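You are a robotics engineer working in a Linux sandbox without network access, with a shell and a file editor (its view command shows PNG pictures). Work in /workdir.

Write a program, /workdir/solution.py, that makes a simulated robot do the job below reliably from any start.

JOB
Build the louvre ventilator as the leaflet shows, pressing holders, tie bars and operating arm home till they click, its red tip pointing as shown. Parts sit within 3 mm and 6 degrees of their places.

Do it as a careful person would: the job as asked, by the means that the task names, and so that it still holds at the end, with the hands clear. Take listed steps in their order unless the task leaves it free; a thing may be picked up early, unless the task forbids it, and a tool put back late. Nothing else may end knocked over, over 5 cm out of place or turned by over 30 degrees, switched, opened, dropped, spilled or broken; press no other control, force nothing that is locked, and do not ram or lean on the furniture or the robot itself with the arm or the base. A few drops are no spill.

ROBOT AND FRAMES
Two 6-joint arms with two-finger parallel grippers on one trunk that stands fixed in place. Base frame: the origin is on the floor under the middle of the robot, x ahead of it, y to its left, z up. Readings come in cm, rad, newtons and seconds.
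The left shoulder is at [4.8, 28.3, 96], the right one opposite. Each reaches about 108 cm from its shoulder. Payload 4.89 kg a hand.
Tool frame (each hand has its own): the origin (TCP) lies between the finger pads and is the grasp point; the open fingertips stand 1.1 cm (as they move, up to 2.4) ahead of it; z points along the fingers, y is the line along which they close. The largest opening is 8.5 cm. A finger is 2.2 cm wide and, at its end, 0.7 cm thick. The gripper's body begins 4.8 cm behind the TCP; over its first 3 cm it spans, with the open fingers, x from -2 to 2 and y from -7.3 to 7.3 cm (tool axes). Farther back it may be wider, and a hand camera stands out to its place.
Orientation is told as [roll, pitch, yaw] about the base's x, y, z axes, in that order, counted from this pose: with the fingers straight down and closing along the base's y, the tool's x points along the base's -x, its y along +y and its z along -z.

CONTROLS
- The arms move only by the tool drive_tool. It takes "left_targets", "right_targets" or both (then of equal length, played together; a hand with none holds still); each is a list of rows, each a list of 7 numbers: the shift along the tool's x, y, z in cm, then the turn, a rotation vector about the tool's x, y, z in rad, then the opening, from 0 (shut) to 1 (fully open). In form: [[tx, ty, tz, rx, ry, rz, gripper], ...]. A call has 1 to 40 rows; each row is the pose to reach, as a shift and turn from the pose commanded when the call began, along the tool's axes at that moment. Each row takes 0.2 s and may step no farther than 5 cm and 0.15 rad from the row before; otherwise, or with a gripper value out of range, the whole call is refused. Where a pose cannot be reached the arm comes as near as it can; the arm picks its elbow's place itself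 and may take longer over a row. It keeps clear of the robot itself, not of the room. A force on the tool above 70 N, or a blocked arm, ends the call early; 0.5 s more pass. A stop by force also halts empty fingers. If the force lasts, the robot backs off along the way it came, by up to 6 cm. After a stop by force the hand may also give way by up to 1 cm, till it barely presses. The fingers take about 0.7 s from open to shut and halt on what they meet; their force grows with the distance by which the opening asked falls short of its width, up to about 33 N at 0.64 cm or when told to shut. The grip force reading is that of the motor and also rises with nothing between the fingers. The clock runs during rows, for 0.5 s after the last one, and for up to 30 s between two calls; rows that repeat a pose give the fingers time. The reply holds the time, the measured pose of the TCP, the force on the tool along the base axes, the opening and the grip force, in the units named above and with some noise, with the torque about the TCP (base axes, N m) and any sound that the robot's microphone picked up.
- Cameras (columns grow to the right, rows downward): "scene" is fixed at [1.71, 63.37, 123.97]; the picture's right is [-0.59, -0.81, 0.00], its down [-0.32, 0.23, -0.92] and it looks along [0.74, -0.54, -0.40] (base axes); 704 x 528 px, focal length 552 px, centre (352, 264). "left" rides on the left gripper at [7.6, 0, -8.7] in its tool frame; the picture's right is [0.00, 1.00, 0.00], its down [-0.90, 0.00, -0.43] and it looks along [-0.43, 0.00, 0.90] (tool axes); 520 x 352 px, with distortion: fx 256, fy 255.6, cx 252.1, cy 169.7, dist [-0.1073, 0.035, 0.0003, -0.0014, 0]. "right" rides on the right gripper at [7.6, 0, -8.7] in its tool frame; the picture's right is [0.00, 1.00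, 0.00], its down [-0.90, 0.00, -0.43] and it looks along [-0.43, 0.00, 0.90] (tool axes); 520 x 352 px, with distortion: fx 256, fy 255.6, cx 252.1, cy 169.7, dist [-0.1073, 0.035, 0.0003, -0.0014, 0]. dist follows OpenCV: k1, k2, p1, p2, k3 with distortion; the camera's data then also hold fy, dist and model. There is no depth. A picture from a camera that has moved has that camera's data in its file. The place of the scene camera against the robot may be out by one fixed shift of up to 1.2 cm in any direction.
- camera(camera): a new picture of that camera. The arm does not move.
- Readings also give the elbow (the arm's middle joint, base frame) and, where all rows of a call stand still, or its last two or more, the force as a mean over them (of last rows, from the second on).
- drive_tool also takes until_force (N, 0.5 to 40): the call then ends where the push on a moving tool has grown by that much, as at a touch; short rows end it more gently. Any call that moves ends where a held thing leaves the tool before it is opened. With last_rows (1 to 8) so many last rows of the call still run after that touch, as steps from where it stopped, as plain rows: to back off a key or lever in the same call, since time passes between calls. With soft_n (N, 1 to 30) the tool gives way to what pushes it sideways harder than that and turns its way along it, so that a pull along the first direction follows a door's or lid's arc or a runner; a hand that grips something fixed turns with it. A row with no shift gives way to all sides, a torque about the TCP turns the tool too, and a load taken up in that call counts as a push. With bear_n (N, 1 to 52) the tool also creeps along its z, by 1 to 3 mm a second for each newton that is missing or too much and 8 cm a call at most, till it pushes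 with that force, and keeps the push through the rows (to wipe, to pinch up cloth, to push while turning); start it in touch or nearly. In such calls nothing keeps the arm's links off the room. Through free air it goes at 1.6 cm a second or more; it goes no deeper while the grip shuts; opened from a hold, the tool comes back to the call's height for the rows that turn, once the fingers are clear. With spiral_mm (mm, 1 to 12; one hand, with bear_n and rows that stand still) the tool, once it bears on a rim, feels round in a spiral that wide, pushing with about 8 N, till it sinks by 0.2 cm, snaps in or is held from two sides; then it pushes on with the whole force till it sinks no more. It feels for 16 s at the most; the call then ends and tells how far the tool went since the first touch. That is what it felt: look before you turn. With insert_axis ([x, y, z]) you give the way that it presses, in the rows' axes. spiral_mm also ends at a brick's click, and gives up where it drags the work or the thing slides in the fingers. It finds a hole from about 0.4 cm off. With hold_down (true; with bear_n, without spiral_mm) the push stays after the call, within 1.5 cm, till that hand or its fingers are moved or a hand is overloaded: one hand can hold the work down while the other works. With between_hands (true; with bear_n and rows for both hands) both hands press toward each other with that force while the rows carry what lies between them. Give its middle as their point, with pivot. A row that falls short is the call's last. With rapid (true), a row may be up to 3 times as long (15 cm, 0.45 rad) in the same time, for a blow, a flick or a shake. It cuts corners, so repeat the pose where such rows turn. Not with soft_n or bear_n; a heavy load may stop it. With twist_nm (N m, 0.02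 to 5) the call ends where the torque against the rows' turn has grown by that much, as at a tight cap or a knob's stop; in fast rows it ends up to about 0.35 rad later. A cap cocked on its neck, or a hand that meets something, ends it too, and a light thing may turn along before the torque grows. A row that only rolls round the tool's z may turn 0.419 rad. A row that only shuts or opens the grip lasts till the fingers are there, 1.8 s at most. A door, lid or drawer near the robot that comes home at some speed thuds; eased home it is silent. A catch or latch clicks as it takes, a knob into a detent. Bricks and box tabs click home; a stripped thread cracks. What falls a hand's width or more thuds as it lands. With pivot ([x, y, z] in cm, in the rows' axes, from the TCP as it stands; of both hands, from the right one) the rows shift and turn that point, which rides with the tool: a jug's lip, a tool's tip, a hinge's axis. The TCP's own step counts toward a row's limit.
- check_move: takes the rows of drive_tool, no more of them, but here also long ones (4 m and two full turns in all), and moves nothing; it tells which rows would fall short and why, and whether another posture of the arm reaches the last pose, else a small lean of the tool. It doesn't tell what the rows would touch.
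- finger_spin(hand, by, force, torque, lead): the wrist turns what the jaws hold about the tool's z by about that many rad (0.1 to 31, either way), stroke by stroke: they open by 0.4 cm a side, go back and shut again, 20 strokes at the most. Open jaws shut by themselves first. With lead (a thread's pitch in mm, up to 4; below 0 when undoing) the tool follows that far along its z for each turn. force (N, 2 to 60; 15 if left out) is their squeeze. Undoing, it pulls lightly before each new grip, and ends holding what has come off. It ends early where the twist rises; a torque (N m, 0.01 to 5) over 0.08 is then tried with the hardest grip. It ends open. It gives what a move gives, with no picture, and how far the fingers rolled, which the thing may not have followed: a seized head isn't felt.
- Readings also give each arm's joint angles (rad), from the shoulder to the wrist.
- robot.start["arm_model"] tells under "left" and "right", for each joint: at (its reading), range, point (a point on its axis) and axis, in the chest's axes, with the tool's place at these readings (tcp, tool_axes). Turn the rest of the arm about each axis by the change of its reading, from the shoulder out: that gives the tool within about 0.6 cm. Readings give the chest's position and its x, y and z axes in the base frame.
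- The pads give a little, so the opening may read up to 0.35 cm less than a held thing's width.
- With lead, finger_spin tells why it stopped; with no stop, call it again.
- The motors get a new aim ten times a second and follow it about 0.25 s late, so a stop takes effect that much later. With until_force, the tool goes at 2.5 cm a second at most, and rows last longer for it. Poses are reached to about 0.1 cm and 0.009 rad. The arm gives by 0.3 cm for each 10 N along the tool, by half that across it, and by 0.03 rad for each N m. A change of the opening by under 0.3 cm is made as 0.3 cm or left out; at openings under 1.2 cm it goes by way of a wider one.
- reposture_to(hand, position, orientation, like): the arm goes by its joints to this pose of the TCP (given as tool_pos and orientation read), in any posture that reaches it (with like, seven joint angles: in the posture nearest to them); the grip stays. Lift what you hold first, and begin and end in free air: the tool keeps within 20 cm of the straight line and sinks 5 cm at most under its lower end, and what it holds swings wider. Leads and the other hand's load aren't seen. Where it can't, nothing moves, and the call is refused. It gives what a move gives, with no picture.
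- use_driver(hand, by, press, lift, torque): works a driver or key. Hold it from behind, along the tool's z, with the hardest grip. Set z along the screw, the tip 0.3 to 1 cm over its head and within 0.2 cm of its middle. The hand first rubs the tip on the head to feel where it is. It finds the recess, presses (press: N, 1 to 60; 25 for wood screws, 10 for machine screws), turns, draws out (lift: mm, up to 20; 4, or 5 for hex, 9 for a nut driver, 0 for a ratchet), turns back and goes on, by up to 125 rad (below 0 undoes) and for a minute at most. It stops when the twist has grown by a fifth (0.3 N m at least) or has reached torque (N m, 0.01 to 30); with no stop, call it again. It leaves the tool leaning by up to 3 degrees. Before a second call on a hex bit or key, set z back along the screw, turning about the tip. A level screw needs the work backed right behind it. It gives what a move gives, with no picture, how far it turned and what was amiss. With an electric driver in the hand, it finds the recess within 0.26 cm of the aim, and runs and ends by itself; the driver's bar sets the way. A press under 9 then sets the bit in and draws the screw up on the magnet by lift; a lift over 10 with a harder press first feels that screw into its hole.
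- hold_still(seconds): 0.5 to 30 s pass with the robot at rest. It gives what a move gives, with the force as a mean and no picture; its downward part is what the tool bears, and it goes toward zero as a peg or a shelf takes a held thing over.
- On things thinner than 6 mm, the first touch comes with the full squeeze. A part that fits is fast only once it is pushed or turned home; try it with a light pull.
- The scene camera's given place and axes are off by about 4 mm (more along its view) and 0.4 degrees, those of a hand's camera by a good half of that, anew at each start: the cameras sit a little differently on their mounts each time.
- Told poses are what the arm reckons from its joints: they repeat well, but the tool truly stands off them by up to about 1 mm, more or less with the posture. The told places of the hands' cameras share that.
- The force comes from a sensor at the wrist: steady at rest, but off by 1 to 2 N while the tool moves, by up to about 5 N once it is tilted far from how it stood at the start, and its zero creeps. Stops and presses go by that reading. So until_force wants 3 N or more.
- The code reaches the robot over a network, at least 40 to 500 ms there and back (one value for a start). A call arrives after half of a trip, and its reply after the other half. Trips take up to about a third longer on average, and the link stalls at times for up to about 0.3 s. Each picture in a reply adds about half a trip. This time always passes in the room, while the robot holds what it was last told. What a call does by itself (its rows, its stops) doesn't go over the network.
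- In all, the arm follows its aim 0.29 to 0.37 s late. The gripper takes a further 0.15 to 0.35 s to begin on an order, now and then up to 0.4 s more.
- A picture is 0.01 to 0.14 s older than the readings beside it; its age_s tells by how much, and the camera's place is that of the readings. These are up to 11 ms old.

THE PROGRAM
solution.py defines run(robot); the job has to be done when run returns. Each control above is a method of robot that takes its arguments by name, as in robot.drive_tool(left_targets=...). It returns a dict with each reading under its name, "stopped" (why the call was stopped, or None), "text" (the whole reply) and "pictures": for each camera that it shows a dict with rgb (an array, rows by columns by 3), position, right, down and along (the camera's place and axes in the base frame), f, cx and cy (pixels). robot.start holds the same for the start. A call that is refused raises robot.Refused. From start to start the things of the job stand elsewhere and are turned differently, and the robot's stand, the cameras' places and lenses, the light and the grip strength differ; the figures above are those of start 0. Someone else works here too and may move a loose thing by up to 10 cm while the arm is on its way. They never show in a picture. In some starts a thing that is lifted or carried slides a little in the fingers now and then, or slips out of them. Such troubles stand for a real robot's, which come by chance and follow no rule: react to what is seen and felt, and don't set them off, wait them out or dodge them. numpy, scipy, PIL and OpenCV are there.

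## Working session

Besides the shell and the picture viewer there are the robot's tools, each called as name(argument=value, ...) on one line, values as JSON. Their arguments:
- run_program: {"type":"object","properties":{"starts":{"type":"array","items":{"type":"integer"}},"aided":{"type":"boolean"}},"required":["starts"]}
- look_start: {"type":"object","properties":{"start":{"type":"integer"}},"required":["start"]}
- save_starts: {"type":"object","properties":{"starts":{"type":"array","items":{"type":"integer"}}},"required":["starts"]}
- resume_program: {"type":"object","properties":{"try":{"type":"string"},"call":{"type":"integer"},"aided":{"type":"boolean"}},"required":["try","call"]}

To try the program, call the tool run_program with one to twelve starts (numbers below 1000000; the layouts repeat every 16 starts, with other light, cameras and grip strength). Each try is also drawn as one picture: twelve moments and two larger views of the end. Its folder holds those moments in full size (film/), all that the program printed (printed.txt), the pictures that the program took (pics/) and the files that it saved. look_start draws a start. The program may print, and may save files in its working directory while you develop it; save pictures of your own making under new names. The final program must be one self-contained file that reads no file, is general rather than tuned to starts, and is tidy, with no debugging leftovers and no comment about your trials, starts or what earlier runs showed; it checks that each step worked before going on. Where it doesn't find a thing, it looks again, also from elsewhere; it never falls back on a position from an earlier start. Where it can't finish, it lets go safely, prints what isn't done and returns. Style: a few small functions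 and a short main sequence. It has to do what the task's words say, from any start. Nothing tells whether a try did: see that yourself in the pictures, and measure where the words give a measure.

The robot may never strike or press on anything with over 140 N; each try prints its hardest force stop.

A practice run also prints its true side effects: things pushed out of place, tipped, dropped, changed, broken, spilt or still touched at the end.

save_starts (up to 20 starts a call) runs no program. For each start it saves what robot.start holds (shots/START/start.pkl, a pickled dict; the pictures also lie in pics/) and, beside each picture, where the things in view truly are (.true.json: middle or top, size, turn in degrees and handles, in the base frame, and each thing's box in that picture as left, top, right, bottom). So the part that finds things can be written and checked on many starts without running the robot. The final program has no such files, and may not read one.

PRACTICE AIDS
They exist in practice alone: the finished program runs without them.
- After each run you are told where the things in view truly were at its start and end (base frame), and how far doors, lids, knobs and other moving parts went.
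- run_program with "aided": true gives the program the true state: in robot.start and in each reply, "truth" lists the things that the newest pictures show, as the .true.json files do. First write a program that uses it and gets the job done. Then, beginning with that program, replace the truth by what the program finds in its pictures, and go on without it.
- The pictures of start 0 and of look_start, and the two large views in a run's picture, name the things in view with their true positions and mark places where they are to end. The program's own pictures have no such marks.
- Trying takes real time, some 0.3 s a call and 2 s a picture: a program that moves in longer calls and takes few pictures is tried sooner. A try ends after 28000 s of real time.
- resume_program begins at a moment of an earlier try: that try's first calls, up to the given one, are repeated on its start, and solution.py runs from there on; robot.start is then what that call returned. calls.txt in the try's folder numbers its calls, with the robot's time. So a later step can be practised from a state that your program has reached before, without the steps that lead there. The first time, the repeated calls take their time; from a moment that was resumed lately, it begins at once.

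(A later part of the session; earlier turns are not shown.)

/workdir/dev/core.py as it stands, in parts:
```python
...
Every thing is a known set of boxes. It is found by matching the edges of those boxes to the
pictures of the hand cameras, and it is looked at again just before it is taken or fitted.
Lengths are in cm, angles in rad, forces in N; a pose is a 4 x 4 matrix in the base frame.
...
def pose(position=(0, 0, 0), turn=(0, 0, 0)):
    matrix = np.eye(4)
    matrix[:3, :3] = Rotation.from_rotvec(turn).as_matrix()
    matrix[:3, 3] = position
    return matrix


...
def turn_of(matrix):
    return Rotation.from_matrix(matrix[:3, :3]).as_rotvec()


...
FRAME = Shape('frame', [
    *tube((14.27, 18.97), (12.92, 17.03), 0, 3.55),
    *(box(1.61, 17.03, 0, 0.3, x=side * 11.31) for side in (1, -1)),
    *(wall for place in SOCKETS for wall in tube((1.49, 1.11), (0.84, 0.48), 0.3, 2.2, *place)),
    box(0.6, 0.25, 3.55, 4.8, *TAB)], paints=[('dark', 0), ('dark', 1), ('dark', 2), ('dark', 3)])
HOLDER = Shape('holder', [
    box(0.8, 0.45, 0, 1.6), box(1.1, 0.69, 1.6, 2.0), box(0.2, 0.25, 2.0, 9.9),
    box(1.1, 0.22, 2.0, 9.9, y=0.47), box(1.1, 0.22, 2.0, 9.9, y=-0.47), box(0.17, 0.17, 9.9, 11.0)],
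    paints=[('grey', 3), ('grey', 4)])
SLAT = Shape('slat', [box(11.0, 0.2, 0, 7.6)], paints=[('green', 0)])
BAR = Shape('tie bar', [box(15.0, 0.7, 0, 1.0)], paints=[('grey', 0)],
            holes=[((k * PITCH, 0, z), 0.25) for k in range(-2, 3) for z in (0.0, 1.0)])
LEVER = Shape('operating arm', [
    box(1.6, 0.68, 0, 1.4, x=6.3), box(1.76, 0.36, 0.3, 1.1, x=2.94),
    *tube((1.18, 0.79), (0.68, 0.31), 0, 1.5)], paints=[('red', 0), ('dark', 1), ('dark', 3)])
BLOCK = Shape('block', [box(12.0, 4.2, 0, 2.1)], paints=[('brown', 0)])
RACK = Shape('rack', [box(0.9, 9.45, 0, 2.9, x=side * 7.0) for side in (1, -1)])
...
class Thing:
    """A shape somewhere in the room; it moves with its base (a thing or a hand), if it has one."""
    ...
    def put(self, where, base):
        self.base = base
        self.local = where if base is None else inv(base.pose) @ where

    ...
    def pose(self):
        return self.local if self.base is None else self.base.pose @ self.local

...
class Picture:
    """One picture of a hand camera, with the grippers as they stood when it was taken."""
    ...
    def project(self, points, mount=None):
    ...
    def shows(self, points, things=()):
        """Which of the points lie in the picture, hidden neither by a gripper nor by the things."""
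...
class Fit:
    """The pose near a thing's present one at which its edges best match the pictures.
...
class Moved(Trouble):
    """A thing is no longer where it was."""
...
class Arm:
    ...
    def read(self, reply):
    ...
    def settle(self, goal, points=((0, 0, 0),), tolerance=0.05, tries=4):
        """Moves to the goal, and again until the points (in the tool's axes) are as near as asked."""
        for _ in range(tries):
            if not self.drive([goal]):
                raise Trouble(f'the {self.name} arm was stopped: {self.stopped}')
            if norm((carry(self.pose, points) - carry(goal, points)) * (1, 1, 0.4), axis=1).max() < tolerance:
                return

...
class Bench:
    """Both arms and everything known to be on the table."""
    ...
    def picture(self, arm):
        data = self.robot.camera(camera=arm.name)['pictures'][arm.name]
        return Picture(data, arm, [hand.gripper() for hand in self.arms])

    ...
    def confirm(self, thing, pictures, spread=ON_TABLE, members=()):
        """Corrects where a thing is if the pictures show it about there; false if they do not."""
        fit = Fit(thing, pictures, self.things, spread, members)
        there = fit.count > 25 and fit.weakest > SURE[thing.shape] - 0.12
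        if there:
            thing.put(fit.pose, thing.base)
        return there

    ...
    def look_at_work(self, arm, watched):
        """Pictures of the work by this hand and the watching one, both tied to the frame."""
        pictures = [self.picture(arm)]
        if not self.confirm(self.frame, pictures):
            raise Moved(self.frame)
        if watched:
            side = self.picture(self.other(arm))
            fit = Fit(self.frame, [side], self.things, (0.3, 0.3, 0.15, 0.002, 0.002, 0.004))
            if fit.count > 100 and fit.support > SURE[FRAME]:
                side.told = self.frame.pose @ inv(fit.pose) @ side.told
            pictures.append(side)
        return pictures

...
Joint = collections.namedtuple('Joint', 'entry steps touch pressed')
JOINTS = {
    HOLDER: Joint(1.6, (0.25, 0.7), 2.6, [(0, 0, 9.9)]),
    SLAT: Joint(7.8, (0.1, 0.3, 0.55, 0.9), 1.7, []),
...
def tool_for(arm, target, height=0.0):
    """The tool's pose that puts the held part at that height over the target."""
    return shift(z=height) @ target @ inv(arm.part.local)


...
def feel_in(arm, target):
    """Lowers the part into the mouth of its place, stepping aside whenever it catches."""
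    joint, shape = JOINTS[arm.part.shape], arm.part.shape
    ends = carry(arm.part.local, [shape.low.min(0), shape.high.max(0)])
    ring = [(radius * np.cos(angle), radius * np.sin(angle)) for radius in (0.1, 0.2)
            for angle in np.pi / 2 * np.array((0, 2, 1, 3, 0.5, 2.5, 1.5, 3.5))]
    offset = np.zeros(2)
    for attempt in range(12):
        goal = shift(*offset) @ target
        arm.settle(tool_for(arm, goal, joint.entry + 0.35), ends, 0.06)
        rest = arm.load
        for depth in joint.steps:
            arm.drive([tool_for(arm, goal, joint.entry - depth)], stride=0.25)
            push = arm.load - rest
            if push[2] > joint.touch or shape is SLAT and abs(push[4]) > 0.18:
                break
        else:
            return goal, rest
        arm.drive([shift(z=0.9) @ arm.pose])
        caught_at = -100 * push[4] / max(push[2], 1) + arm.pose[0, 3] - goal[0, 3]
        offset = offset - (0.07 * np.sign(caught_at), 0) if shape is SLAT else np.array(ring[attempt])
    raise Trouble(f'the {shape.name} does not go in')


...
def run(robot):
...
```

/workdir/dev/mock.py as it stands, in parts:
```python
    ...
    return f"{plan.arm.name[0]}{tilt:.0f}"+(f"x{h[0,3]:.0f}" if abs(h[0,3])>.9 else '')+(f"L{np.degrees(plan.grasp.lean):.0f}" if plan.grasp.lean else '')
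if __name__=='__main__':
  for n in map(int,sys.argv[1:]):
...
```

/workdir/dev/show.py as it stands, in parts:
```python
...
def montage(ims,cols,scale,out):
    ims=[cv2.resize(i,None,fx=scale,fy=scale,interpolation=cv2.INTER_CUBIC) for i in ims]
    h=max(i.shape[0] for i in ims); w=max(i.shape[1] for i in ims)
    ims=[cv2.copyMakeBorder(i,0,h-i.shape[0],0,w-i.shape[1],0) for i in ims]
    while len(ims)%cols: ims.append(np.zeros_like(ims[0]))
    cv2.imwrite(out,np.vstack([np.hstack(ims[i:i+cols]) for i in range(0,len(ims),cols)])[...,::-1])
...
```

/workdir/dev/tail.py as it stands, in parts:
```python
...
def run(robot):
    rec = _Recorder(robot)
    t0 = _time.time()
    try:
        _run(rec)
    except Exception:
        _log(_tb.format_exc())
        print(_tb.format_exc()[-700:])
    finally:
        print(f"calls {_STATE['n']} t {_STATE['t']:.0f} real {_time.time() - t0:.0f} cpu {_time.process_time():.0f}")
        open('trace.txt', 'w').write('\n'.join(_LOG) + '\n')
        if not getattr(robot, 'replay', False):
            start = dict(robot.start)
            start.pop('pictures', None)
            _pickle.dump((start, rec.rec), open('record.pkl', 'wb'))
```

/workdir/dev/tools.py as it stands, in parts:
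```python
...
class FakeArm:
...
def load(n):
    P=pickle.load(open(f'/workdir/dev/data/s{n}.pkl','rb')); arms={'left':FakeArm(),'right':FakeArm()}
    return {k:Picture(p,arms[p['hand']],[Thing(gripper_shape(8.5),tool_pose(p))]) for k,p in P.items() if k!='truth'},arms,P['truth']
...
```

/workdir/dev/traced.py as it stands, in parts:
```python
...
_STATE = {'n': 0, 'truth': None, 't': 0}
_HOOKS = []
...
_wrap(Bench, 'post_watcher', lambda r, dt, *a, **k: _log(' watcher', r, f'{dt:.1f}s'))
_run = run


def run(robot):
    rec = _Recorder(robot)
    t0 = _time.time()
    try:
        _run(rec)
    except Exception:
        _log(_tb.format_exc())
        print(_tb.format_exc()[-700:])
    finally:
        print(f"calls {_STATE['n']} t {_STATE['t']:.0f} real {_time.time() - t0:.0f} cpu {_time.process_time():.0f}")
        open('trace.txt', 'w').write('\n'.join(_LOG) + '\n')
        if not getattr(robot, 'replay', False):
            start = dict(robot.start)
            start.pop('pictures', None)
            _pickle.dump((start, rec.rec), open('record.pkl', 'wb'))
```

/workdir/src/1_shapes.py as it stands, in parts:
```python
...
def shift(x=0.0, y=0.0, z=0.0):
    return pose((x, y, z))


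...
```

```bash
cd /workdir/runs; for r in 004 005; do echo == $r; sed 's/  */ /g' ${r}_start0/printed.txt | cut -c1-130 | head -32; done; tail -25 013_start1/trace.txt | sed 's/  */ /g' | cut -c1-150 | grep -B1 -A0 " 84\.[4-6]"
```

```text
== 004
hover p [ 65.61 -13.3 91.38] o [0.0, -0.52, -0.227] F [-1. -1.1 0.5] M [ 0.14 -0.12 0.11] w 3.05 0.1 ["right joints allow a turn a
corr p [ 65.72 -13.39 91.24] o [0.002, -0.522, -0.227] F [-0.3 -1.2 0.3] M [ 0.13 -0.06 0.11] w 3.05 0.0 ["right joints allow a tu
corr p [ 65.64 -13.34 91.29] o [-0.002, -0.531, -0.225] F [-0.7 -1.6 0.6] M [ 0.19 -0.09 0.13] w 3.05 0.0 ["right joints allow a t
corr p [ 65.64 -13.36 91.28] o [0.001, -0.522, -0.227] F [-0.4 -1.1 0.7] M [ 0.14 -0.01 0.08] w 3.05 0.0 ["right joints allow a tu
at p [ 65.66 -13.38 82.44] o [-0.007, -0.524, -0.225] F [-1.5 0.4 7. ] M [-0.2 0.08 -0.01] w 3.05 0.1 ["right joints allow a turn 
shut p [ 65.71 -13.4 82.17] o [0.005, -0.524, -0.232] F [-0.6 -0.8 0.1] M [ 0.09 -0.09 0.07] w 1.37 33.0 ["right joints allow a tu
lift.5 p [ 65.74 -13.42 82.65] o [0.005, -0.524, -0.232] F [-0.5 -1.4 -0.2] M [ 0.16 -0.09 0.1 ] w 1.37 32.4 ["right joints allow 
lift p [ 65.69 -13.41 87.67] o [0.005, -0.524, -0.232] F [-0.6 -1. -0.3] M [ 0.1 -0.11 0.09] w 1.37 33.4 ["right joints allow a tu
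above p [88.22 -3.44 85.43] o [0.0, -0.523, 0.0] F [-0.4 -0.9 0. ] M [ 0.11 -0.05 0.1 ] w 1.37 33.0 ["right joints allow a turn ab
left stopped: stopped in row 3 (left hand): the force on the tool passed its limit at 85 N (the readings are from after the stop) 
L p [88.11 0.83 90.95] o [-0.05, -0.534, -1.576] F [0.7 4.9 1.4] M [-0.07 0.09 -0.19] w 8.64 1.2 ["left joints allow a turn about 
down0 p [88.51 -4.33 83.46] o [-0.007, -0.538, 0.016] F [-2. -1.6 4.9] M [ 0.15 -0.15 0.12] w 1.37 32.5 ["right joints allow a tur
down1 p [88.5 -4.32 83.46] o [-0.007, -0.539, 0.016] F [-3.2 -2.7 12.6] M [ 0.13 -0.03 0.13] w 1.37 32.4 ["right joints allow a tu
down2 p [88.48 -4.32 83.46] o [-0.007, -0.543, 0.016] F [-4.5 -3.1 20.3] M [0.07 0.05 0.12] w 1.37 32.7 ["right joints allow a tur
down3 p [88.55 -4.32 83.44] o [-0.005, -0.548, 0.016] F [-3.7 -3.7 27.7] M [0.08 0.1 0.13] w 1.37 32.8 ["right joints allow a turn
down4 p [88.7 -4.33 83.36] o [-0.003, -0.557, 0.014] F [-1.3 -3.2 33.1] M [ 0.06 -0.1 0.09] w 1.37 33.7 ["right joints allow a tur
open p [88.71 -4.36 83.36] o [-0.002, -0.557, 0.013] F [-1.2 -0.8 0. ] M [ 0.1 -0.17 0.07] w 3.05 0.0 ["right joints allow a turn 
[{'name': 'frosted slat', 'centre': [73.7, 53.0, 78.6], 'size': [0.4, 22.0, 7.6], 'yaw': -98.0, 'tilt': 0, 'foot_top_z': [74.8, 82
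== 005
at p [ 65.7 -13.31 82.97] o [0.0, -0.525, -0.232] F [ 0.1 -1.5 0.1] M [ 0.19 -0.01 0.12] w 2.35 0.0 []
shut p [ 65.7 -13.31 82.98] o [0.0, -0.525, -0.23] F [ 0.3 -1.2 0.5] M [0.17 0.01 0.1 ] w 1.37 32.7 []
above p [88.3 -3.46 85.29] o [0.0, -0.531, -0.004] F [-0.5 -0.5 0.1] M [ 0.08 -0.08 0.07] w 1.37 32.5 []
 truth [([88.3, -3.5, 82.3], -90.0, 0)]
down0 p [88.36 -3.38 84.75] o [0.0, -0.531, -0.004] F [-1.4 -1.4 -0.2] M [ 0.19 -0.21 0.13] w 1.37 33.2 []
down1 p [88.34 -3.41 84.31] o [-0.002, -0.531, -0.004] F [-1.1 -1.7 1.2] M [ 0.11 -0.12 0.12] w 1.37 32.8 []
down2 p [88.33 -3.4 84.13] o [0.0, -0.532, -0.004] F [-1. -2. 6.9] M [0.12 0.03 0.13] w 1.37 32.4 []
down3 p [88.32 -3.42 83.69] o [0.0, -0.532, -0.004] F [-1.3 -2.1 6.2] M [ 0.13 -0.06 0.13] w 1.37 32.5 []
down4 p [88.32 -3.41 83.69] o [0.0, -0.534, -0.003] F [-2.3 -2.6 10.3] M [0.13 0. 0.15] w 1.37 33.4 []
down5 p [88.35 -3.4 83.6 ] o [-0.002, -0.534, -0.003] F [-2.3 -2.6 14. ] M [0.06 0.12 0.09] w 1.37 32.4 []
down6 p [88.34 -3.37 83.48] o [-0.002, -0.536, -0.003] F [-2.6 -2.8 16.6] M [0.03 0.1 0.12] w 1.37 32.9 []
down7 p [88.34 -3.37 83.48] o [-0.002, -0.536, -0.003] F [-3.5 -3.2 19.9] M [0.01 0.14 0.12] w 1.37 32.6 []
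down8 p [88.34 -3.36 83.47] o [-0.002, -0.538, -0.003] F [-3.6 -4.1 23. ] M [0.05 0.17 0.16] w 1.37 32.9 []
down9 p [88.36 -3.39 83.04] o [0.002, -0.541, -0.005] F [-2.5 -3. 20. ] M [ 0.06 -0.03 0.11] w 1.37 32.9 ['heard: snap']
down10 p [88.35 -3.4 83.03] o [0.003, -0.543, -0.007] F [ 0.3 -2.3 23.5] M [0.04 0. 0.08] w 1.37 32.7 []
down11 p [88.35 -3.4 83.03] o [0.004, -0.548, -0.005] F [-1. -3.2 28.2] M [ 0.07 -0.04 0.12] w 1.37 32.9 []
down12 p [88.35 -3.39 83.02] o [0.002, -0.548, -0.005] F [-3.6 -5.3 31.2] M [ 0. -0.01 0.11] w 1.37 33.0 []
down13 p [88.34 -3.4 83.02] o [0.004, -0.553, -0.006] F [-1.7 -3.8 34.2] M [ 0.02 -0.08 0.11] w 1.37 32.6 []
down14 p [88.33 -3.4 83. ] o [0.003, -0.559, -0.007] F [-2.9 -4.4 38.8] M [ 0.01 -0.18 0.11] w 1.37 32.9 []
down15 p [88.31 -3.41 82.85] o [0.004, -0.562, -0.007] F [-3.2 -4.3 39.4] M [-0.02 -0.3 0.07] w 1.37 32.8 []
 truth [([88.4, -3.4, 80.1], -90.0, 0)]
relax p [88.36 -3.4 82.86] o [0.002, -0.553, -0.004] F [-1.4 -4. 16.9] M [ 0.03 -0.48 0.11] w 1.37 32.4 []
open p [88.34 -3.41 82.86] o [0.0, -0.553, -0.004] F [-0.5 -0.9 0.2] M [ 0.11 -0.07 0.09] w 3.05 0.0 []
 truth [([88.4, -3.4, 80.1], -90.0, 0)]
at p [ 64.63 -17.77 82.98] o [0.0, -0.524, -0.231] F [-0.4 -0.5 1.1] M [ 0.08 -0.01 0.05] w 2.45 0.0 []
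shut p [ 64.61 -17.76 82.95] o [0.0, -0.524, -0.231] F [-1.2 -1. 1.2] M [ 0.15 -0.09 0.09] w 1.37 32.9 []
above p [88.35 3.4 85.25] o [-0.005, -0.524, 0.0] F [-1.1 -1.3 0. ] M [ 0.17 -0.15 0.13] w 1.37 32.9 []
 truth [([88.4, 3.4, 82.3], -90.0, 0)]
down0 p [88.32 3.38 84.82] o [-0.005, -0.524, 0.0] F [-0.6 -1.6 0. ] M [ 0.2 -0.1 0.13] w 1.37 32.9 []
down1 p [88.35 3.35 84.3 ] o [-0.002, -0.518, -0.002] F [-0.6 -1.5 0.5] M [ 0.06 -0.1 0.08] w 1.37 32.6 []
down2 p [88.29 3.35 84.05] o [-0.002, -0.518, -0.002] F [-1.4 -2.6 4.7] M [ 0.08 -0.18 0.13] w 1.37 32.6 []
down3 p [88.3 3.35 83.61] o [-0.002, -0.518, -0.002] F [-1.2 -2.4 7. ] M [ 0.06 -0.01 0.11] w 1.37 32.4 []
[105] drive l [ 88.45 18.3 84.89 0.07 -26.87 0.28] miss [0.05 0.05 0.02] F [-0.9 0.5 -1.4] [-0.1 -0.19 -0.03] w 1.36 
[106] drive l [ 88.34 18.24 84.54 0.29 -27.39 0.34] miss [-0.06 -0.01 0.12] F [-1.7 3.1 2.5] [ 0.11 0.06 -0.03] w 1.36 
--
[112] drive l [ 88.47 18.33 84.9 -0.16 -27.39 0.44] miss [-0.06 0.01 0.03] F [-0.5 1. -0.3] [-0.15 -0.01 -0.06] w 1.36 
[113] drive l [ 88.49 18.27 84.59 0.07 -27.1 0.28] miss [-0.04 -0.05 0.17] F [-1.8 0. 3.1] [-0.24 0.17 -0.06] w 1.36 
```

```bash
cd /workdir; python3 - <<'E'
p='src/5_work.py'; s=open(p).read()
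s=s.replace("""            if push[2] > joint.touch or shape is SLAT and abs(push[4]) > 0.18:
                break""","""            sunk = joint.entry - (arm.part.pose[2, 3] - goal[2, 3])
            if push[2] > joint.touch and (sunk < 0.28 or shape is SLAT) or shape is SLAT and abs(push[4]) > 0.18:
                break""")
s=s.replace("arm.settle(tool_for(arm, goal, joint.entry + 0.35), ends, 0.06)","arm.settle(tool_for(arm, goal, joint.entry + 0.35), ends, 0.1, 3)")
s=s.replace("HOLDER: Joint(1.6, (0.25, 0.7), 2.6,","HOLDER: Joint(1.6, (0.3, 0.7), 2.6,")
open(p,'w').write(s)
p='src/4_bench.py'; s=open(p).read()
s=s.replace("""        pictures = [self.picture(arm)]
        if not self.confirm(self.frame, pictures):
            raise Moved(self.frame)
""","""        pictures, before = [self.picture(arm)], self.frame.pose
        if not self.confirm(self.frame, pictures):
            raise Moved(self.frame)
        if norm(turn_of(inv(before) @ self.frame.pose)) < 0.012:
            self.frame.put(pose(self.frame.pose[:3, 3], turn_of(before)), None)
            self.confirm(self.frame, pictures, (0.3, 0.3, 0, 0, 0, 0))
""")
open(p,'w').write(s)
p='dev/tail.py'; s=open(p).read()
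s=s.replace("_run = run\n",'''_SHAPES = {s.name: s for s in (FRAME, HOLDER, SLAT, BAR, LEVER, BLOCK, RACK)}


def _dump(bench, places):
    ix = lambda t: None if t is None else bench.things.index(t)
    return dict(things=[(t.shape.name, t.local, ix(t.base)) for t in bench.things], frame=ix(bench.frame),
                mounts=[a.mount for a in bench.arms], parts=[ix(p.part) for p in places], far=bench.far_limit)


def _restore(bench, places, d):
    bench.things = [Thing(_SHAPES[n], T) for n, T, _ in d['things']]
    for t, (_, _, b) in zip(bench.things, d['things']):
        t.base = None if b is None else bench.things[b]
    bench.frame, bench.far_limit = bench.things[d['frame']], d['far']
    for a, m in zip(bench.arms, d['mounts']):
        a.mount, a.opening = m, a.width
    for p, k in zip(places, d['parts']):
        p.part = None if k is None else bench.things[k]


_DUMPS = {}
_RESUME = None  # RESUME
_STOP = None  # STOP
_plain_fill, _plain_leaflet, _plain_survey = fill, leaflet, Bench.survey


def leaflet():
    _STATE['places'] = _plain_leaflet()
    return _STATE['places']


def fill(bench, places, place):
    if place.part or _STOP is not None and places.index(place) >= _STOP:
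        return
    _DUMPS[_STATE['n']] = _dump(bench, places)
    _plain_fill(bench, places, place)


def _survey(bench):
    if _RESUME is None:
        return _plain_survey(bench)
    _STATE['n'] = _RESUME[1]
    _restore(bench, _STATE['places'], _pickle.load(open(f'/workdir/runs/{_RESUME[0]}/states.pkl', 'rb'))[_RESUME[1]])


Bench.survey = _survey
_run = run
''')
s=s.replace("            _pickle.dump((start, rec.rec), open('record.pkl', 'wb'))","            _pickle.dump((start, rec.rec), open('record.pkl', 'wb'))\n            _pickle.dump(_DUMPS, open('states.pkl', 'wb'))")
open(p,'w').write(s)
E
cat > dev/build.sh <<'E'
#!/bin/bash
# build.sh [dev [try call [stop]] | final]
cd /workdir; cat src/[0-9]_*.py > dev/core.py; cat dev/core.py dev/tail.py > dev/traced.py
[ "$1" = dev ] && cp dev/traced.py solution.py
[ -n "$2" ] && [ "$2" != - ] && sed -i "s/^_RESUME = None.*/_RESUME = ('$2', $3)/" solution.py
[ -n "$4" ] && sed -i "s/^_STOP = None.*/_STOP = $4/" solution.py
[ "$1" = final ] && cp dev/core.py solution.py
true
E
cat > dev/replay.py <<'E'
"""replay.py TRY: runs the try's own solution.py (or traced.py) against its recorded replies"""
import pickle,glob,sys,os,re,cv2,numpy as np,importlib.util
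class Done(BaseException): pass
class Replay:
    replay=True
    class Refused(Exception): pass
    def __init__(s,folder,stop=None):
        s.start,s.rec=pickle.load(open(folder+'/record.pkl','rb')); s.k=0; s.stop=stop
        s.files=[f for f in sorted(glob.glob(folder+'/pics/*.png'),key=lambda f:int(os.path.basename(f).split('_')[0])) if not os.path.basename(f).startswith('000')]
        n=sum(r[0]=='camera' for r in s.rec); s.files=s.files[len(s.files)-n:]; s.p=0
    def __getattr__(s,name):
        def call(**kw):
            if s.k>=len(s.rec) or s.k==s.stop: raise Done
            n,k,r=s.rec[s.k]; s.k+=1
            if n!=name: print('DESYNC',s.k,n,name); raise Done
            r=dict(r)
            if name=='camera':
                r['pictures']={c:dict(v,rgb=cv2.imread(s.files[s.p])[...,::-1].copy()) for c,v in r['pictures'].items()}; s.p+=1
            return r
        return call
def folder(name): return glob.glob(f'/workdir/runs/{name}*')[-1]
def module(path):
    spec=importlib.util.spec_from_file_location('sol',path); m=importlib.util.module_from_spec(spec); spec.loader.exec_module(m); return m
def replay(name,hook=None,own=True,stop=None,prepare=None):
    f=folder(name); m=module(f+'/solution.py' if own else '/workdir/dev/traced.py')
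    if not own: m._RESUME=module(f+'/solution.py')._RESUME
    if hook: m._HOOKS.append(lambda *a: hook(m,*a))
    if prepare: prepare(m)
    os.chdir('/tmp')
    try: m.run(Replay(f,None if stop is None else stop-(m._RESUME[1] if m._RESUME else 0)))
    except Done: pass
    return m
def draw(pic,things,scene=(),scale=2,around=None,half=(110,80)):
    rgb=pic.rgb*(170/np.percentile(pic.rgb,92))
    im=cv2.resize(np.clip(rgb,0,255).astype(np.uint8),None,fx=scale,fy=scale,interpolation=cv2.INTER_CUBIC)
    for t in things:
        X=t.outline; v=pic.shows(X,{*things,*scene})
        for a in pic.project(X[v]): cv2.circle(im,tuple(np.round((a+.5)*scale-.5).astype(int).tolist()),1,(0,255,0),-1)
    if around is not None:
        c=np.clip(pic.project(np.array([around]))[0],half,(520-half[0],352-half[1])).astype(int)
        im=im[(c[1]-half[1])*scale:(c[1]+half[1])*scale,(c[0]-half[0])*scale:(c[0]+half[0])*scale]
    return im[::-1,::-1].copy()
if __name__=='__main__':
    # replay.py TRY shape call[,call..] [scale]: draws the last fit of that shape at these calls
    from show import montage
    calls=list(map(int,sys.argv[3].split(','))); scale=int(sys.argv[4]) if len(sys.argv)>4 else 3; ims={}
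    def hook(m,fit,thing,pictures,scene,members):
        if m._STATE['n'] in calls and thing.shape.name.startswith(sys.argv[2]):
            old=thing.local; thing.put(fit.pose,thing.base)
            ims[m._STATE['n']]=[draw(p,[thing,*members],scene,scale,thing.middle if scale>1 else None,(330//scale,240//scale)) for p in pictures][:4]
            thing.local=old
    replay(sys.argv[1],hook,stop=max(calls))
    montage([i for v in ims.values() for i in v],2,1,'/workdir/view/a.png')
E
cat > dev/tr.sh <<'E'
#!/bin/bash
# tr.sh TRY from to [grep pattern]
d=$(ls -d /workdir/runs/$1* | tail -1)
awk -v a=$2 -v b=$3 '{n=substr($1,2)+0; if ($1 !~ /^\[/ || (n>=a && n<=b)) print}' $d/trace.txt | sed 's/  */ /g; s/\[ /[/g; s/ \]/]/g; s/; the commanded pose is now the measured one//; s/(the readings are from after the stop)//' | grep -E "${4:-.}" | cut -c1-${5:-200}
E
chmod +x dev/tr.sh; dev/build.sh dev; cd dev; python3 replay.py 013 holder 43,54
```

```text
Traceback (most recent call last):
  File "/workdir/dev/replay.py", line 52, in <module>
    replay(sys.argv[1],hook,stop=max(calls))
    ~~~~~~^^^^^^^^^^^^^^^^^^^^^^^^^^^^^^^^^^
  File "/workdir/dev/replay.py", line 30, in replay
    try: m.run(Replay(f,None if stop is None else stop-(m._RESUME[1] if m._RESUME else 0)))
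                                                                        ^^^^^^^^^
AttributeError: module 'sol' has no attribute '_RESUME'
```

View /workdir/view/a.png

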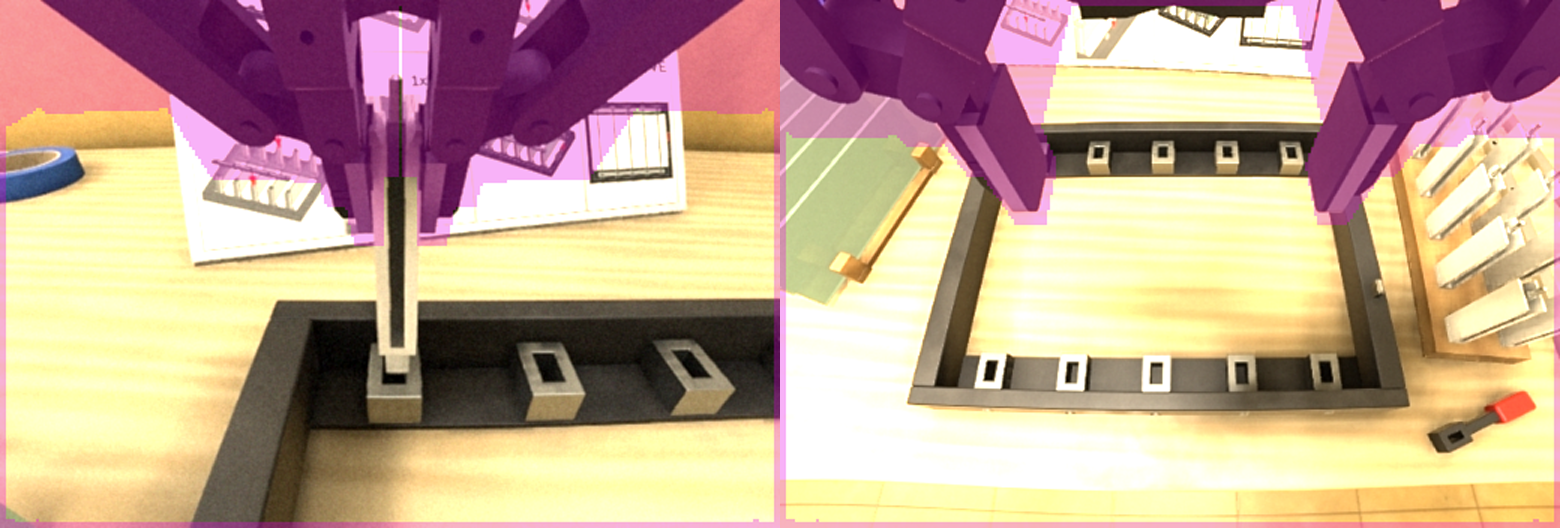

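```bash
cd /workdir/dev; sed -i 's/stop-(m._RESUME\[1\] if m._RESUME else 0)/stop-(m._RESUME[1] if getattr(m,"_RESUME",0) else 0)/' replay.py; python3 replay.py 013 holder 43,54
```

```text
Traceback (most recent call last):
  File "/workdir/dev/replay.py", line 52, in <module>
    replay(sys.argv[1],hook,stop=max(calls))
    ~~~~~~^^^^^^^^^^^^^^^^^^^^^^^^^^^^^^^^^^
  File "/workdir/dev/replay.py", line 30, in replay
    try: m.run(Replay(f,None if stop is None else stop-(m._RESUME[1] if getattr(m,"_RESUME",0) else 0)))
               ~~~~~~^^^^^^^^^^^^^^^^^^^^^^^^^^^^^^^^^^^^^^^^^^^^^^^^^^^^^^^^^^^^^^^^^^^^^^^^^^^^^^^^^^
  File "/workdir/dev/replay.py", line 8, in __init__
    s.start,s.rec=pickle.load(open(folder+'/record.pkl','rb')); s.k=0; s.stop=stop
                              ~~~~^^^^^^^^^^^^^^^^^^^^^^^^^^^
FileNotFoundError: [Errno 2] No such file or directory: '/workdir/runs/013_start1/record.pkl'
```

View /workdir/view/a.png

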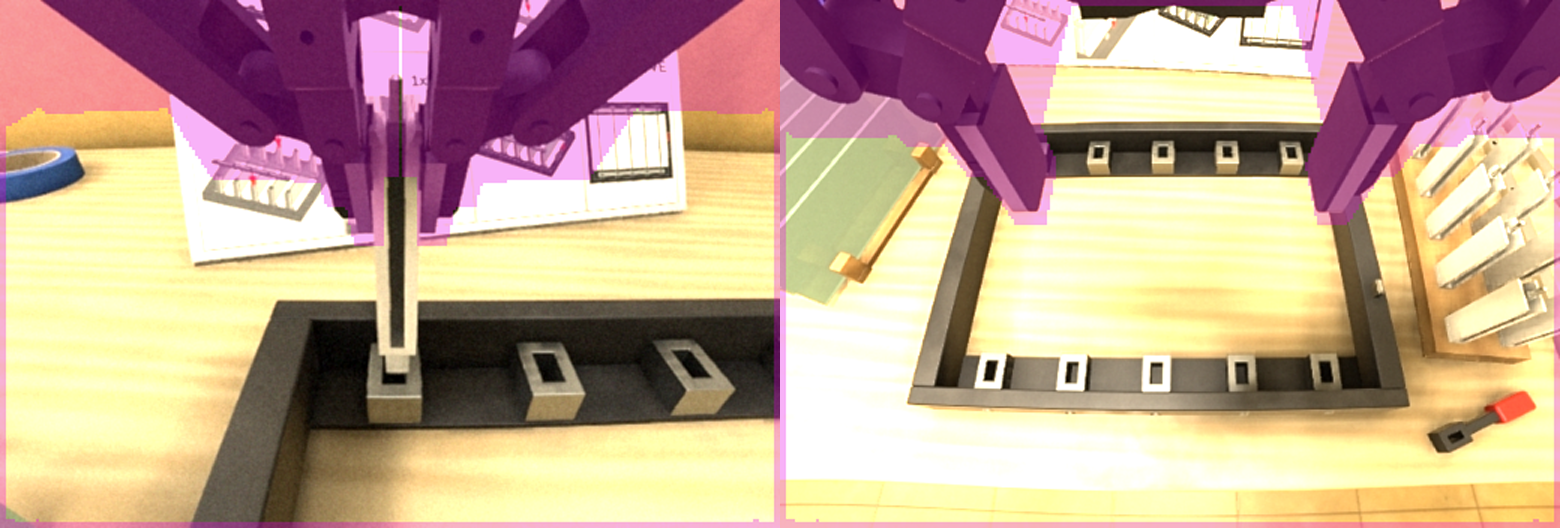

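run_program(starts=[1], aided=true)

```text
start 1: the program ran to its end; ended at 273 s after 132 calls; force stops 0; side effects: none; picture: runs/014_start1/film.png
truly, at the start (base frame, cm): frosted slat middle [75.6, 48.1, 78.6], turned -80.0 degrees; frosted slat middle [76.3, 44.2, 78.6], turned -80.0 degrees; frosted slat middle [77.1, 40.2, 78.6], turned -80.0 degrees; frosted slat middle [77.8, 36.3, 78.6], turned -80.0 degrees; frosted slat middle [78.5, 32.4, 78.6], turned -80.0 degrees; blade holder middle [70.9, -19.2, 80.0], turned -93.0 degrees; blade holder middle [70.7, -23.8, 80.0], turned -93.0 degrees; blade holder middle [75.9, -19.4, 80.0], turned -93.0 degrees; blade holder middle [75.7, -24.0, 80.0], turned -93.0 degrees; blade holder middle [80.9, -19.7, 80.0], turned -93.0 degrees; blade holder middle [80.7, -24.3, 80.0], turned -93.0 degrees; blade holder middle [85.9, -19.9, 80.0], turned -93.0 degrees; blade holder middle [85.7, -24.5, 80.0], turned -93.0 degrees; blade holder middle [90.9, -20.2, 80.0], turned -93.0 degrees; blade holder middle [90.7, -24.8, 80.0], turned -93.0 degrees; tie bar middle [97.5, -31.3, 74.5], turned 0.0 degrees
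truly, at the end (base frame, cm): frosted slat middle [75.6, 48.1, 78.6], turned -80.0 degrees; frosted slat middle [76.3, 44.2, 78.6], turned -80.0 degrees; frosted slat middle [77.1, 40.2, 78.6], turned -80.0 degrees; frosted slat middle [77.8, 36.3, 78.6], turned -80.0 degrees; frosted slat middle [78.5, 32.4, 78.6], turned -80.0 degrees; blade holder middle [88.2, 18.5, 80.1], turned -91.0 degrees; blade holder middle [70.7, -23.8, 80.0], turned -93.0 degrees; blade holder middle [75.9, -19.4, 80.0], turned -93.0 degrees; blade holder middle [75.7, -24.0, 80.0], turned -93.0 degrees; blade holder middle [80.9, -19.7, 80.0], turned -93.0 degrees; blade holder middle [80.7, -24.3, 80.0], turned -93.0 degrees; blade holder middle [85.9, -19.9, 80.0], turned -93.0 degrees; blade holder middle [85.7, -24.5, 80.0], turned -93.0 degrees; blade holder middle [90.9, -20.2, 80.0], turned -93.0 degrees; blade holder middle [90.7, -24.8, 80.0], turned -93.0 degrees; tie bar middle [97.5, -31.3, 74.5], turned 0.0 degrees
Stopped: the holder 1 is not home. Not done: holder 1, holder 2, holder 3, holder 4, holder 5, holder 6, holder 7, holder 8, holder 9, holder 10, slat 1, slat 2, slat 3, slat 4, slat 5, far tie bar, near tie bar, operating arm
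calls 132 t 273 real 216 cpu 17
```

```bash
cd /workdir; ls runs/014_start1; dev/tr.sh 014 53 100; cat runs/014_start1/printed.txt | tail -3
```

```text
calls.txt
film
film.png
pics
printed.txt
solution.py
trace.txt
[53] fit frame pics 1/1 n 332 sup 0.59 weak 0.50 at [77.01 4.99 74. 0. 0. 0.06] d [-0.01 0. 0. 0. 0. -0.06]
[53] fit frame pics 1/1 n 334 sup 0.59 weak 0.53 at [77.02 4.98 74. 0. 0. 0.13] d [0.01 -0.01 0. 0. 0. 0.]
[54] fit frame pics 1/1 n 602 sup 0.69 weak 0.67 at [76.95 4.99 74.06 0. 0.01 0.14] d [-0.07 0.02 0.06 0. 0.01 0.01]
[54] fit holder pics 2/2 n 223 sup 0.64 weak 0.39 at [88.31 18.41 77.61 -1.01 -0.12 -179.7] d [0.04 0.02 0. -0.07 0.13 0.01]
[54] measure_hold 0.07184945790107687 0.0s
[54] line_up 0.5s
[55] drive l [88.23 18.36 85.43 0.18 -28.02 0.31] miss [-0.02 -0.02 0.01] F [0.4 0.5 -2.1] [-0.08 -0.09 -0.02] w 1.36 
[56] drive l [88.24 18.38 84.82 0.06 -28.02 -0.2] miss [-0.01 0. 0.05] F [0.1 0.9 -1.7] [-0.13 -0.11 -0.06] w 1.36 
[57] drive l [88.27 18.36 84.57 0.1 -27.67 0.39] miss [0.02 -0.02 0.2] F [0.6 0.9 1.8] [-0.07 -0.14 -0.02] w 1.36 
[57] feel_in 0.0s
[58] drive l [88.27 18.35 84.29 -0.03 -27.67 -0.11] miss [0.01 -0.02 0.02] F [-0.2 0.9 0.9] [-0.08 -0.14 -0.02] w 1.36 
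[59] drive l [88.27 18.37 84.04 -0.14 -27.79 -0.14] miss [0.01 0. 0.05] F [0.6 1. 3.8] [-0.15 -0.01 -0.03] w 1.36 
[60] drive l [88.24 18.39 83.96 0.1 -28.07 0.39] miss [-0.02 0.02 0.22] F [0.2 -0.8 7.5] [-0.24 -0.08 -0.03] w 1.36 
[61] drive l [88.25 18.33 83.67 0.29 -28.07 0.34] miss [0. -0.05 0.01] F [-0.1 0.3 7.5] [-0.17 -0.15 -0.05] w 1.36 
[62] TEXT heard: snap
[62] drive l [88.26 18.36 83.46 -0.14 -28.02 -0.14] miss [0.01 -0. 0.09] F [0.9 -0.3 9.3] [-0.17 -0.08 -0.03] w 1.36 
[63] drive l [88.26 18.37 83.46 -0.2 -28.02 -0.15] miss [0. 0.01 -0.52] F [1.6 -0.6 0.9] [-0.23 -0.27 -0.06] w 1.36 
[63] push_down True 0.0s
[64] drive l [88.2 18.48 83.35 0.07 -27.5 -0.14] miss [-0.06 0.11 -0.11] F [-0.1 0.9 -1.3] [-0.14 -0.11 -0.04] w 2.12 
[65] drive l [88.2 18.47 90.2 0.07 -27.5 -0.14] miss [0. -0.01 0.03] F [0. 0.7 -2.1] [-0.11 -0.15 -0.05] w 2.12 
[66] drive l [88.2 18.46 90.18 0.07 -27.5 -0.14] miss [0. -0.01 -0.02] F [0. 0.7 -2.] [-0.1 -0.13 -0.05] w 8.52 
[67] fit frame pics 1/1 n 355 sup 0.62 weak 0.57 at [77.03 4.98 74. 0. 0. 0.16] d [0.01 -0. 0. 0. 0. 0.04]
[67] fit frame pics 1/1 n 355 sup 0.62 weak 0.59 at [77.03 4.98 74. 0. 0. 0.13] d [-0. 0.01 0. 0. 0. 0.]
[68] fit frame pics 1/1 n 574 sup 0.69 weak 0.66 at [76.95 5. 74.06 0.01 0. 0.15] d [-0.08 0.02 0.06 0.01 0. 0.02]
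[68] fit holder pics 2/2 n 310 sup 0.61 weak 0.41 at [88.29 18.41 74.19 -0.3 -0.13 -179.87] d [-0. -0. -0.41 -0.08 -0.1 0.]
[68] is_seated False 0.0s
[69] drive l [88.21 18.39 90.18 0.22 -28.02 -0.15] miss [0.04 -0.03 0.] F [-0.1 1.4 -2.7] [-0.19 -0.2 -0.07] w 1.27 
[70] drive l [88.14 18.39 87.24 0.41 -28.02 0.36] miss [-0.03 -0.03 -0.] F [0.1 0.6 -1.4] [-0.1 -0.09 -0.02] w 1.27 
[71] drive l [88.13 18.39 87.23 -0.14 -28.13 0.49] miss [-0.01 0. -0.01] F [-0.9 0.4 -1.2] [-0.11 -0.17 -0.03] w 0.40 
[72] drive l [88.15 18.43 87.23 0.1 -27.79 0.39] miss [-0.01 0.02 0.3] F [-0.2 -0.5 3.7] [-0.17 -0.18 -0.04] w 0.40 
[73] drive l [88.16 18.39 87.23 -0.03 -28.02 -0.11] miss [-0. -0.03 0.3] F [-0.7 0.9 8.1] [-0.15 -0.01 -0.06] w 0.40 
[74] drive l [88.13 18.4 87.22 -0.14 -28.19 -0.14] miss [-0.04 -0.01 0.29] F [-1.9 0.1 13.] [-0.17 -0.06 -0.06] w 0.40 
[75] drive l [88.13 18.4 87.22 0.21 -28.19 0.21] miss [-0.03 -0.01 0.3] F [-1.7 -0.5 17.7] [-0.18 0. -0.03] w 0.40 
[76] drive l [88.22 18.35 87.19 0.31 -28.02 0.18] miss [0.06 -0.06 0.27] F [-2.2 -0.7 22.] [-0.21 -0.06 -0.05] w 0.40 
[77] drive l [88.22 18.39 87.06 0.22 -28.07 0.27] miss [0.04 -0.01 0.17] F [-3. -1.4 23.4] [-0.26 -0.14 -0.07] w 0.40 
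[78] drive l [88.18 18.42 87.05 -0.32 -28.3 -0.24] miss [-0. 0.01 0.29] F [-2.2 -0.2 28.8] [-0.22 -0.17 -0.06] w 0.40 
[79] drive l [88.19 18.37 87.04 0.11 -28.07 0.03] miss [0.02 -0.05 0.29] F [-2.2 -0.8 32.7] [-0.31 -0.2 -0.1] w 0.40 
[80] drive l [88.17 18.36 87.04 0.17 -28.19 0.04] miss [-0. -0.04 0.3] F [-3. -1.1 37.5] [-0.24 -0.16 -0.06] w 0.40 
[81] drive l [88.2 18.39 87.03 -0.08 -27.79 0.08] miss [0.03 -0.01 0.29] F [-3.7 -2.5 43.1] [-0.2 -0.02 -0.03] w 0.40 
[82] drive l [88.18 18.39 87.03 0.2 -27.96 0.36] miss [0. -0.02 0.3] F [-2.1 -2.6 47.1] [-0.3 -0.06 -0.11] w 0.40 
[83] drive l [88.18 18.38 87.03 0.15 -28.07 0.41] miss [0.01 -0.03 0.3] F [-3.2 -2.5 51.8] [-0.29 -0.04 -0.07] w 0.40 
[84] drive l [88.19 18.5 87.07 -0.09 -26.81 0.09] miss [0.01 0.12 -2.79] F [3.5 -2.4 7.9] [-0.29 -0.16 -0.04] w 0.40 
[84] push_down False 0.1s
[85] drive l [88.18 18.49 87.07 -0.14 -26.93 0.07] miss [-0.01 -0.01 0.] F [0.5 0.3 -1.8] [-0.06 -0.07 -0.01] w 1.20 
[86] drive l [88.14 18.63 90. 0.2 -26.3 -0.06] miss [-0.04 0.14 -0.57] F [-0.2 0.6 -2.2] [-0.1 -0.18 -0.04] w 1.20 
[86] press_home False 0.1s
[87] drive l [88.14 18.62 90. 0.2 -26.3 -0.06] miss [0. -0.01 0.] F [-0.1 0.7 -2.5] [-0.11 -0.19 -0.05] w 8.52 
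[88] fit frame pics 1/1 n 357 sup 0.60 weak 0.55 at [77.04 4.95 74. 0. 0. 0.14] d [0.01 -0.03 0. 0. 0. 0.02]
[88] fit frame pics 1/1 n 357 sup 0.60 weak 0.56 at [77.04 4.95 74. 0. 0. 0.13] d [0. 0. 0. 0. 0. 0.]
[89] fit frame pics 1/1 n 572 sup 0.67 weak 0.64 at [76.95 5. 74.06 0. 0. 0.14] d [-0.09 0.05 0.06 0. 0. 0.01]
[89] fit holder pics 2/2 n 257 sup 0.58 weak 0.34 at [88.31 18.38 74.36 0.69 -1.05 -179.86] d [0. 0. 0.17 -0.58 -0.63 0.]
[89] is_seated False 0.0s
[90] drive l [88.12 18.5 89.99 0.52 -27.73 -0.03] miss [0.05 0.01 -0.01] F [0.1 0.5 -2.2] [-0.07 -0.15 -0.03] w 1.33 
[91] drive l [88.06 18.45 87.39 0. -27.9 0.] miss [-0.01 -0.04 -0.02] F [0.4 0.5 -1.4] [-0.08 -0.04 -0.01] w 1.33 
[92] drive l [88.07 18.44 87.41 0.13 -27.9 0.51] miss [0.01 -0.01 0.02] F [0.7 0.6 -1.4] [-0.08 -0.06 -0.01] w 0.40 
[93] drive l [88.05 18.42 87.4 0. -28.02 0.] miss [-0.02 -0.05 0.29] F [0. 1.2 3.7] [-0.17 -0.05 -0.04] w 0.40 
[94] drive l [88.1 18.5 87.4 -0.11 -28.19 -0.03] miss [0.03 0.03 0.3] F [0.3 0.7 8.5] [-0.22 -0.04 -0.08] w 0.40 
[95] drive l [88.09 18.46 87.39 -0.11 -28.42 -0.03] miss [0.01 -0.03 0.29] F [-1.1 0. 13.1] [-0.2 -0.11 -0.07] w 0.40 
[96] drive l [88.11 18.44 87.39 0.1 -28.02 0.39] miss [0.03 -0.04 0.3] F [-1.2 -0.3 17.5] [-0.15 -0.05 -0.04] w 0.40 
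[97] drive l [88.1 18.46 87.38 0.1 -28.02 0.39] miss [0.02 -0.01 0.29] F [1.4 -1.7 21.9] [-0.15 -0.15 -0.03] w 0.40 
[98] drive l [88.09 18.46 87.08 -0.04 -27.96 -0.17] miss [0.01 -0.02 0.] F [1.6 -0.9 21.9] [-0.28 -0.15 -0.09] w 0.40 
[99] drive l [88.08 18.46 87.07 -0.15 -28.19 -0.2] miss [0. -0.02 0.29] F [1.1 -1.1 26.3] [-0.25 -0.1 -0.06] w 0.40 
[100] drive l [88.1 18.43 87.07 0.14 -27.9 0.14] miss [0.02 -0.05 0.3] F [-0.5 -1.8 31.4] [-0.27 -0.18 -0.05] w 0.40 
Stopped: the holder 1 is not home. Not done: holder 1, holder 2, holder 3, holder 4, holder 5, holder 6, holder 7, holder 8, holder 9, holder 10, slat 1, slat 2, slat 3, slat 4, slat 5, far tie bar, near tie bar, operating arm
calls 132 t 273 real 216 cpu 17
```

```bash
cd /workdir; sed -i "s/if not getattr(robot, 'replay', False):/if type(robot).__name__ != 'Replay':/" dev/tail.py; ls runs/014_start1/pics | grep png | tail -12 | tr '\n' ' '; cd dev; python3 - <<'E'
import cv2,glob,numpy as np
from show import montage
f=sorted(glob.glob('/workdir/runs/014_start1/pics/*.png'))[-8:-4]
ims=[cv2.imread(x)[::-1,::-1,::-1].astype(float) for x in f]
montage([np.clip(i*170/np.percentile(i,92),0,255).astype(np.uint8) for i in ims],2,1.6,'/workdir/view/a.png')
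E
```

```text
048_right.png 051_right.png 056_left.png 065_left.png 069_left.png 070_right.png 085_left.png 086_right.png 110_left.png 111_right.png 135_left.png 136_right.png 
```

View /workdir/view/a.png

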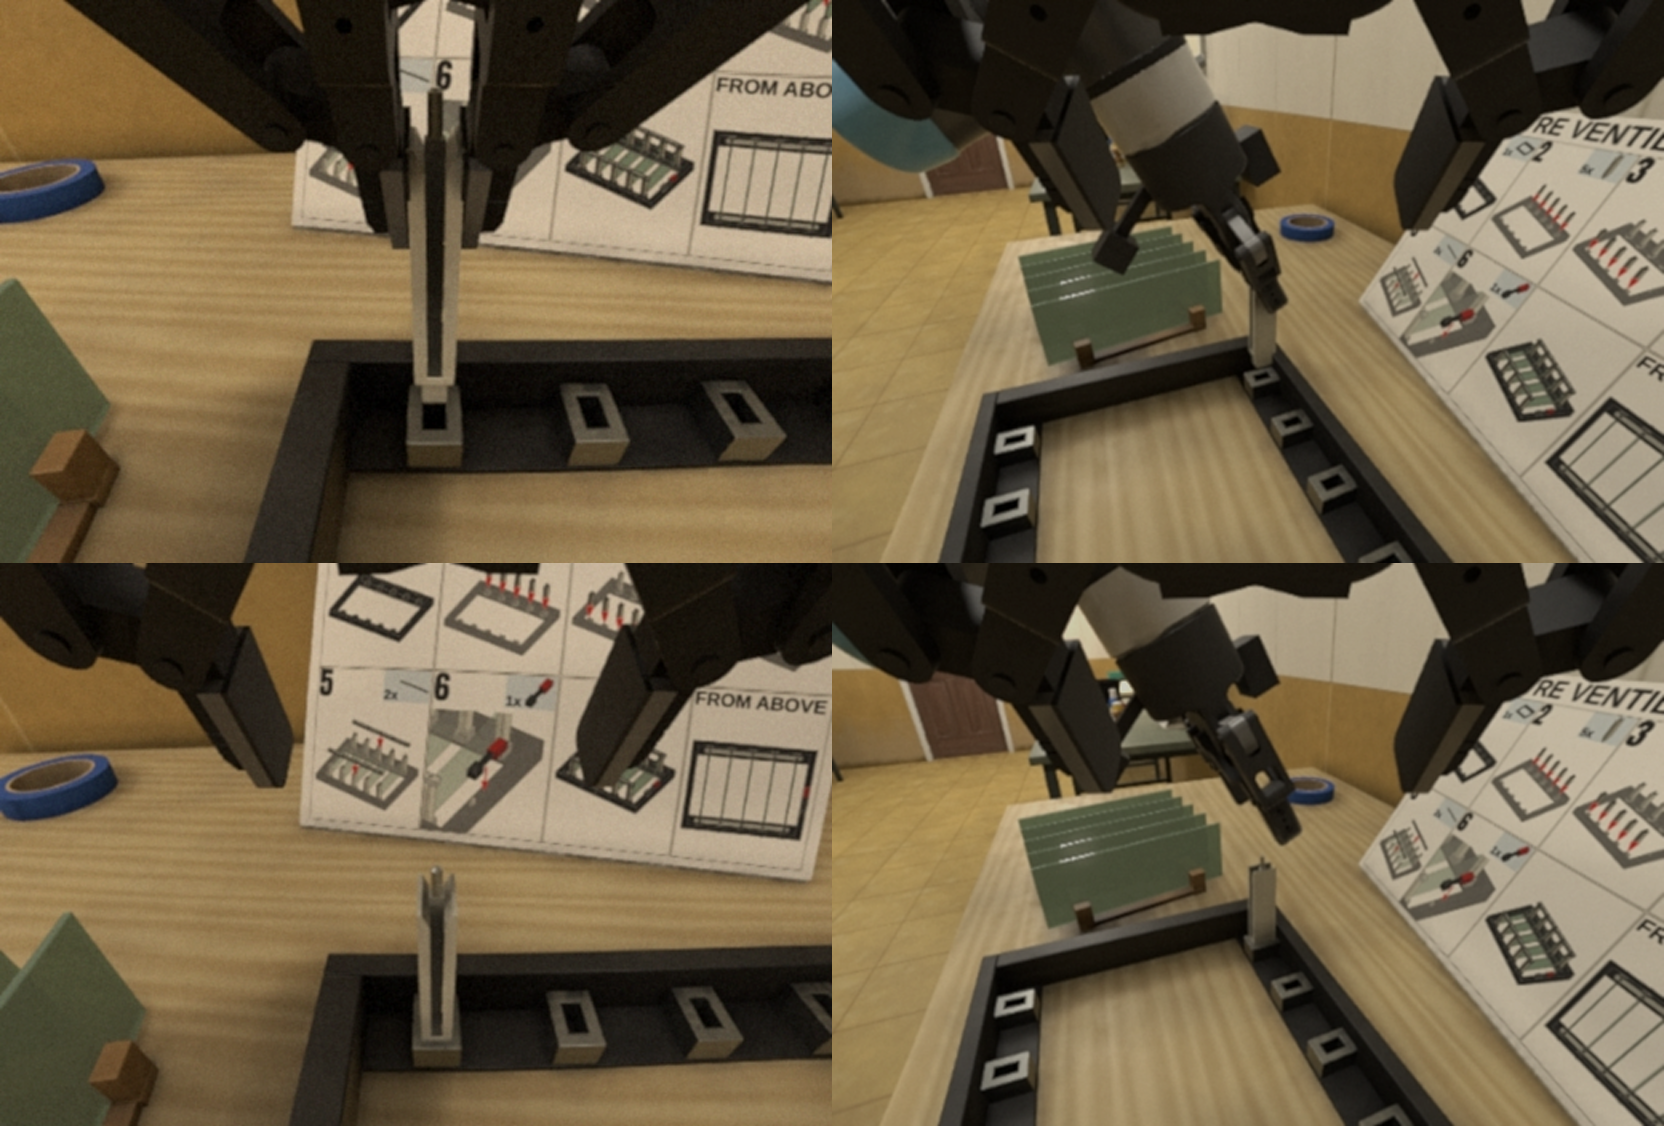

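```bash
cd /workdir/dev; python3 - <<'E'
from tools import *
import json
def pic(f):
    d=json.load(open(f+'.json')); d['rgb']=cv2.imread(f+'.png')[...,::-1].copy()
    return Picture(d,FakeArm(),[])
ims=[]
fr=Thing(FRAME,shift(77,5,74))
for f in ('085_left','086_right'):
    p=pic('/workdir/runs/014_start1/pics/'+f)
    fit=Fit(fr,[p],[],(1,1,.5,.01,.01,.02)); p.told=fr.pose@inv(fit.pose)@p.told; print(fit.support)
    h=Thing(HOLDER,shift(88.3,18.4,74.6))
    c=p.project(np.array([[88.3,18.4,81.]]))[0].astype(int)
    crop=(c[0]-25,c[1]-62,c[0]+25,c[1]+62)
    ims+=[draw(p,[],scale=8,crop=crop,gain=1.8),draw(p,[h],[fr],scale=8,crop=crop,gain=1.8)]
montage(ims,4,1,'/workdir/view/a.png')
E
```

```text
0.5888228881152479
0.6453987116595887
```

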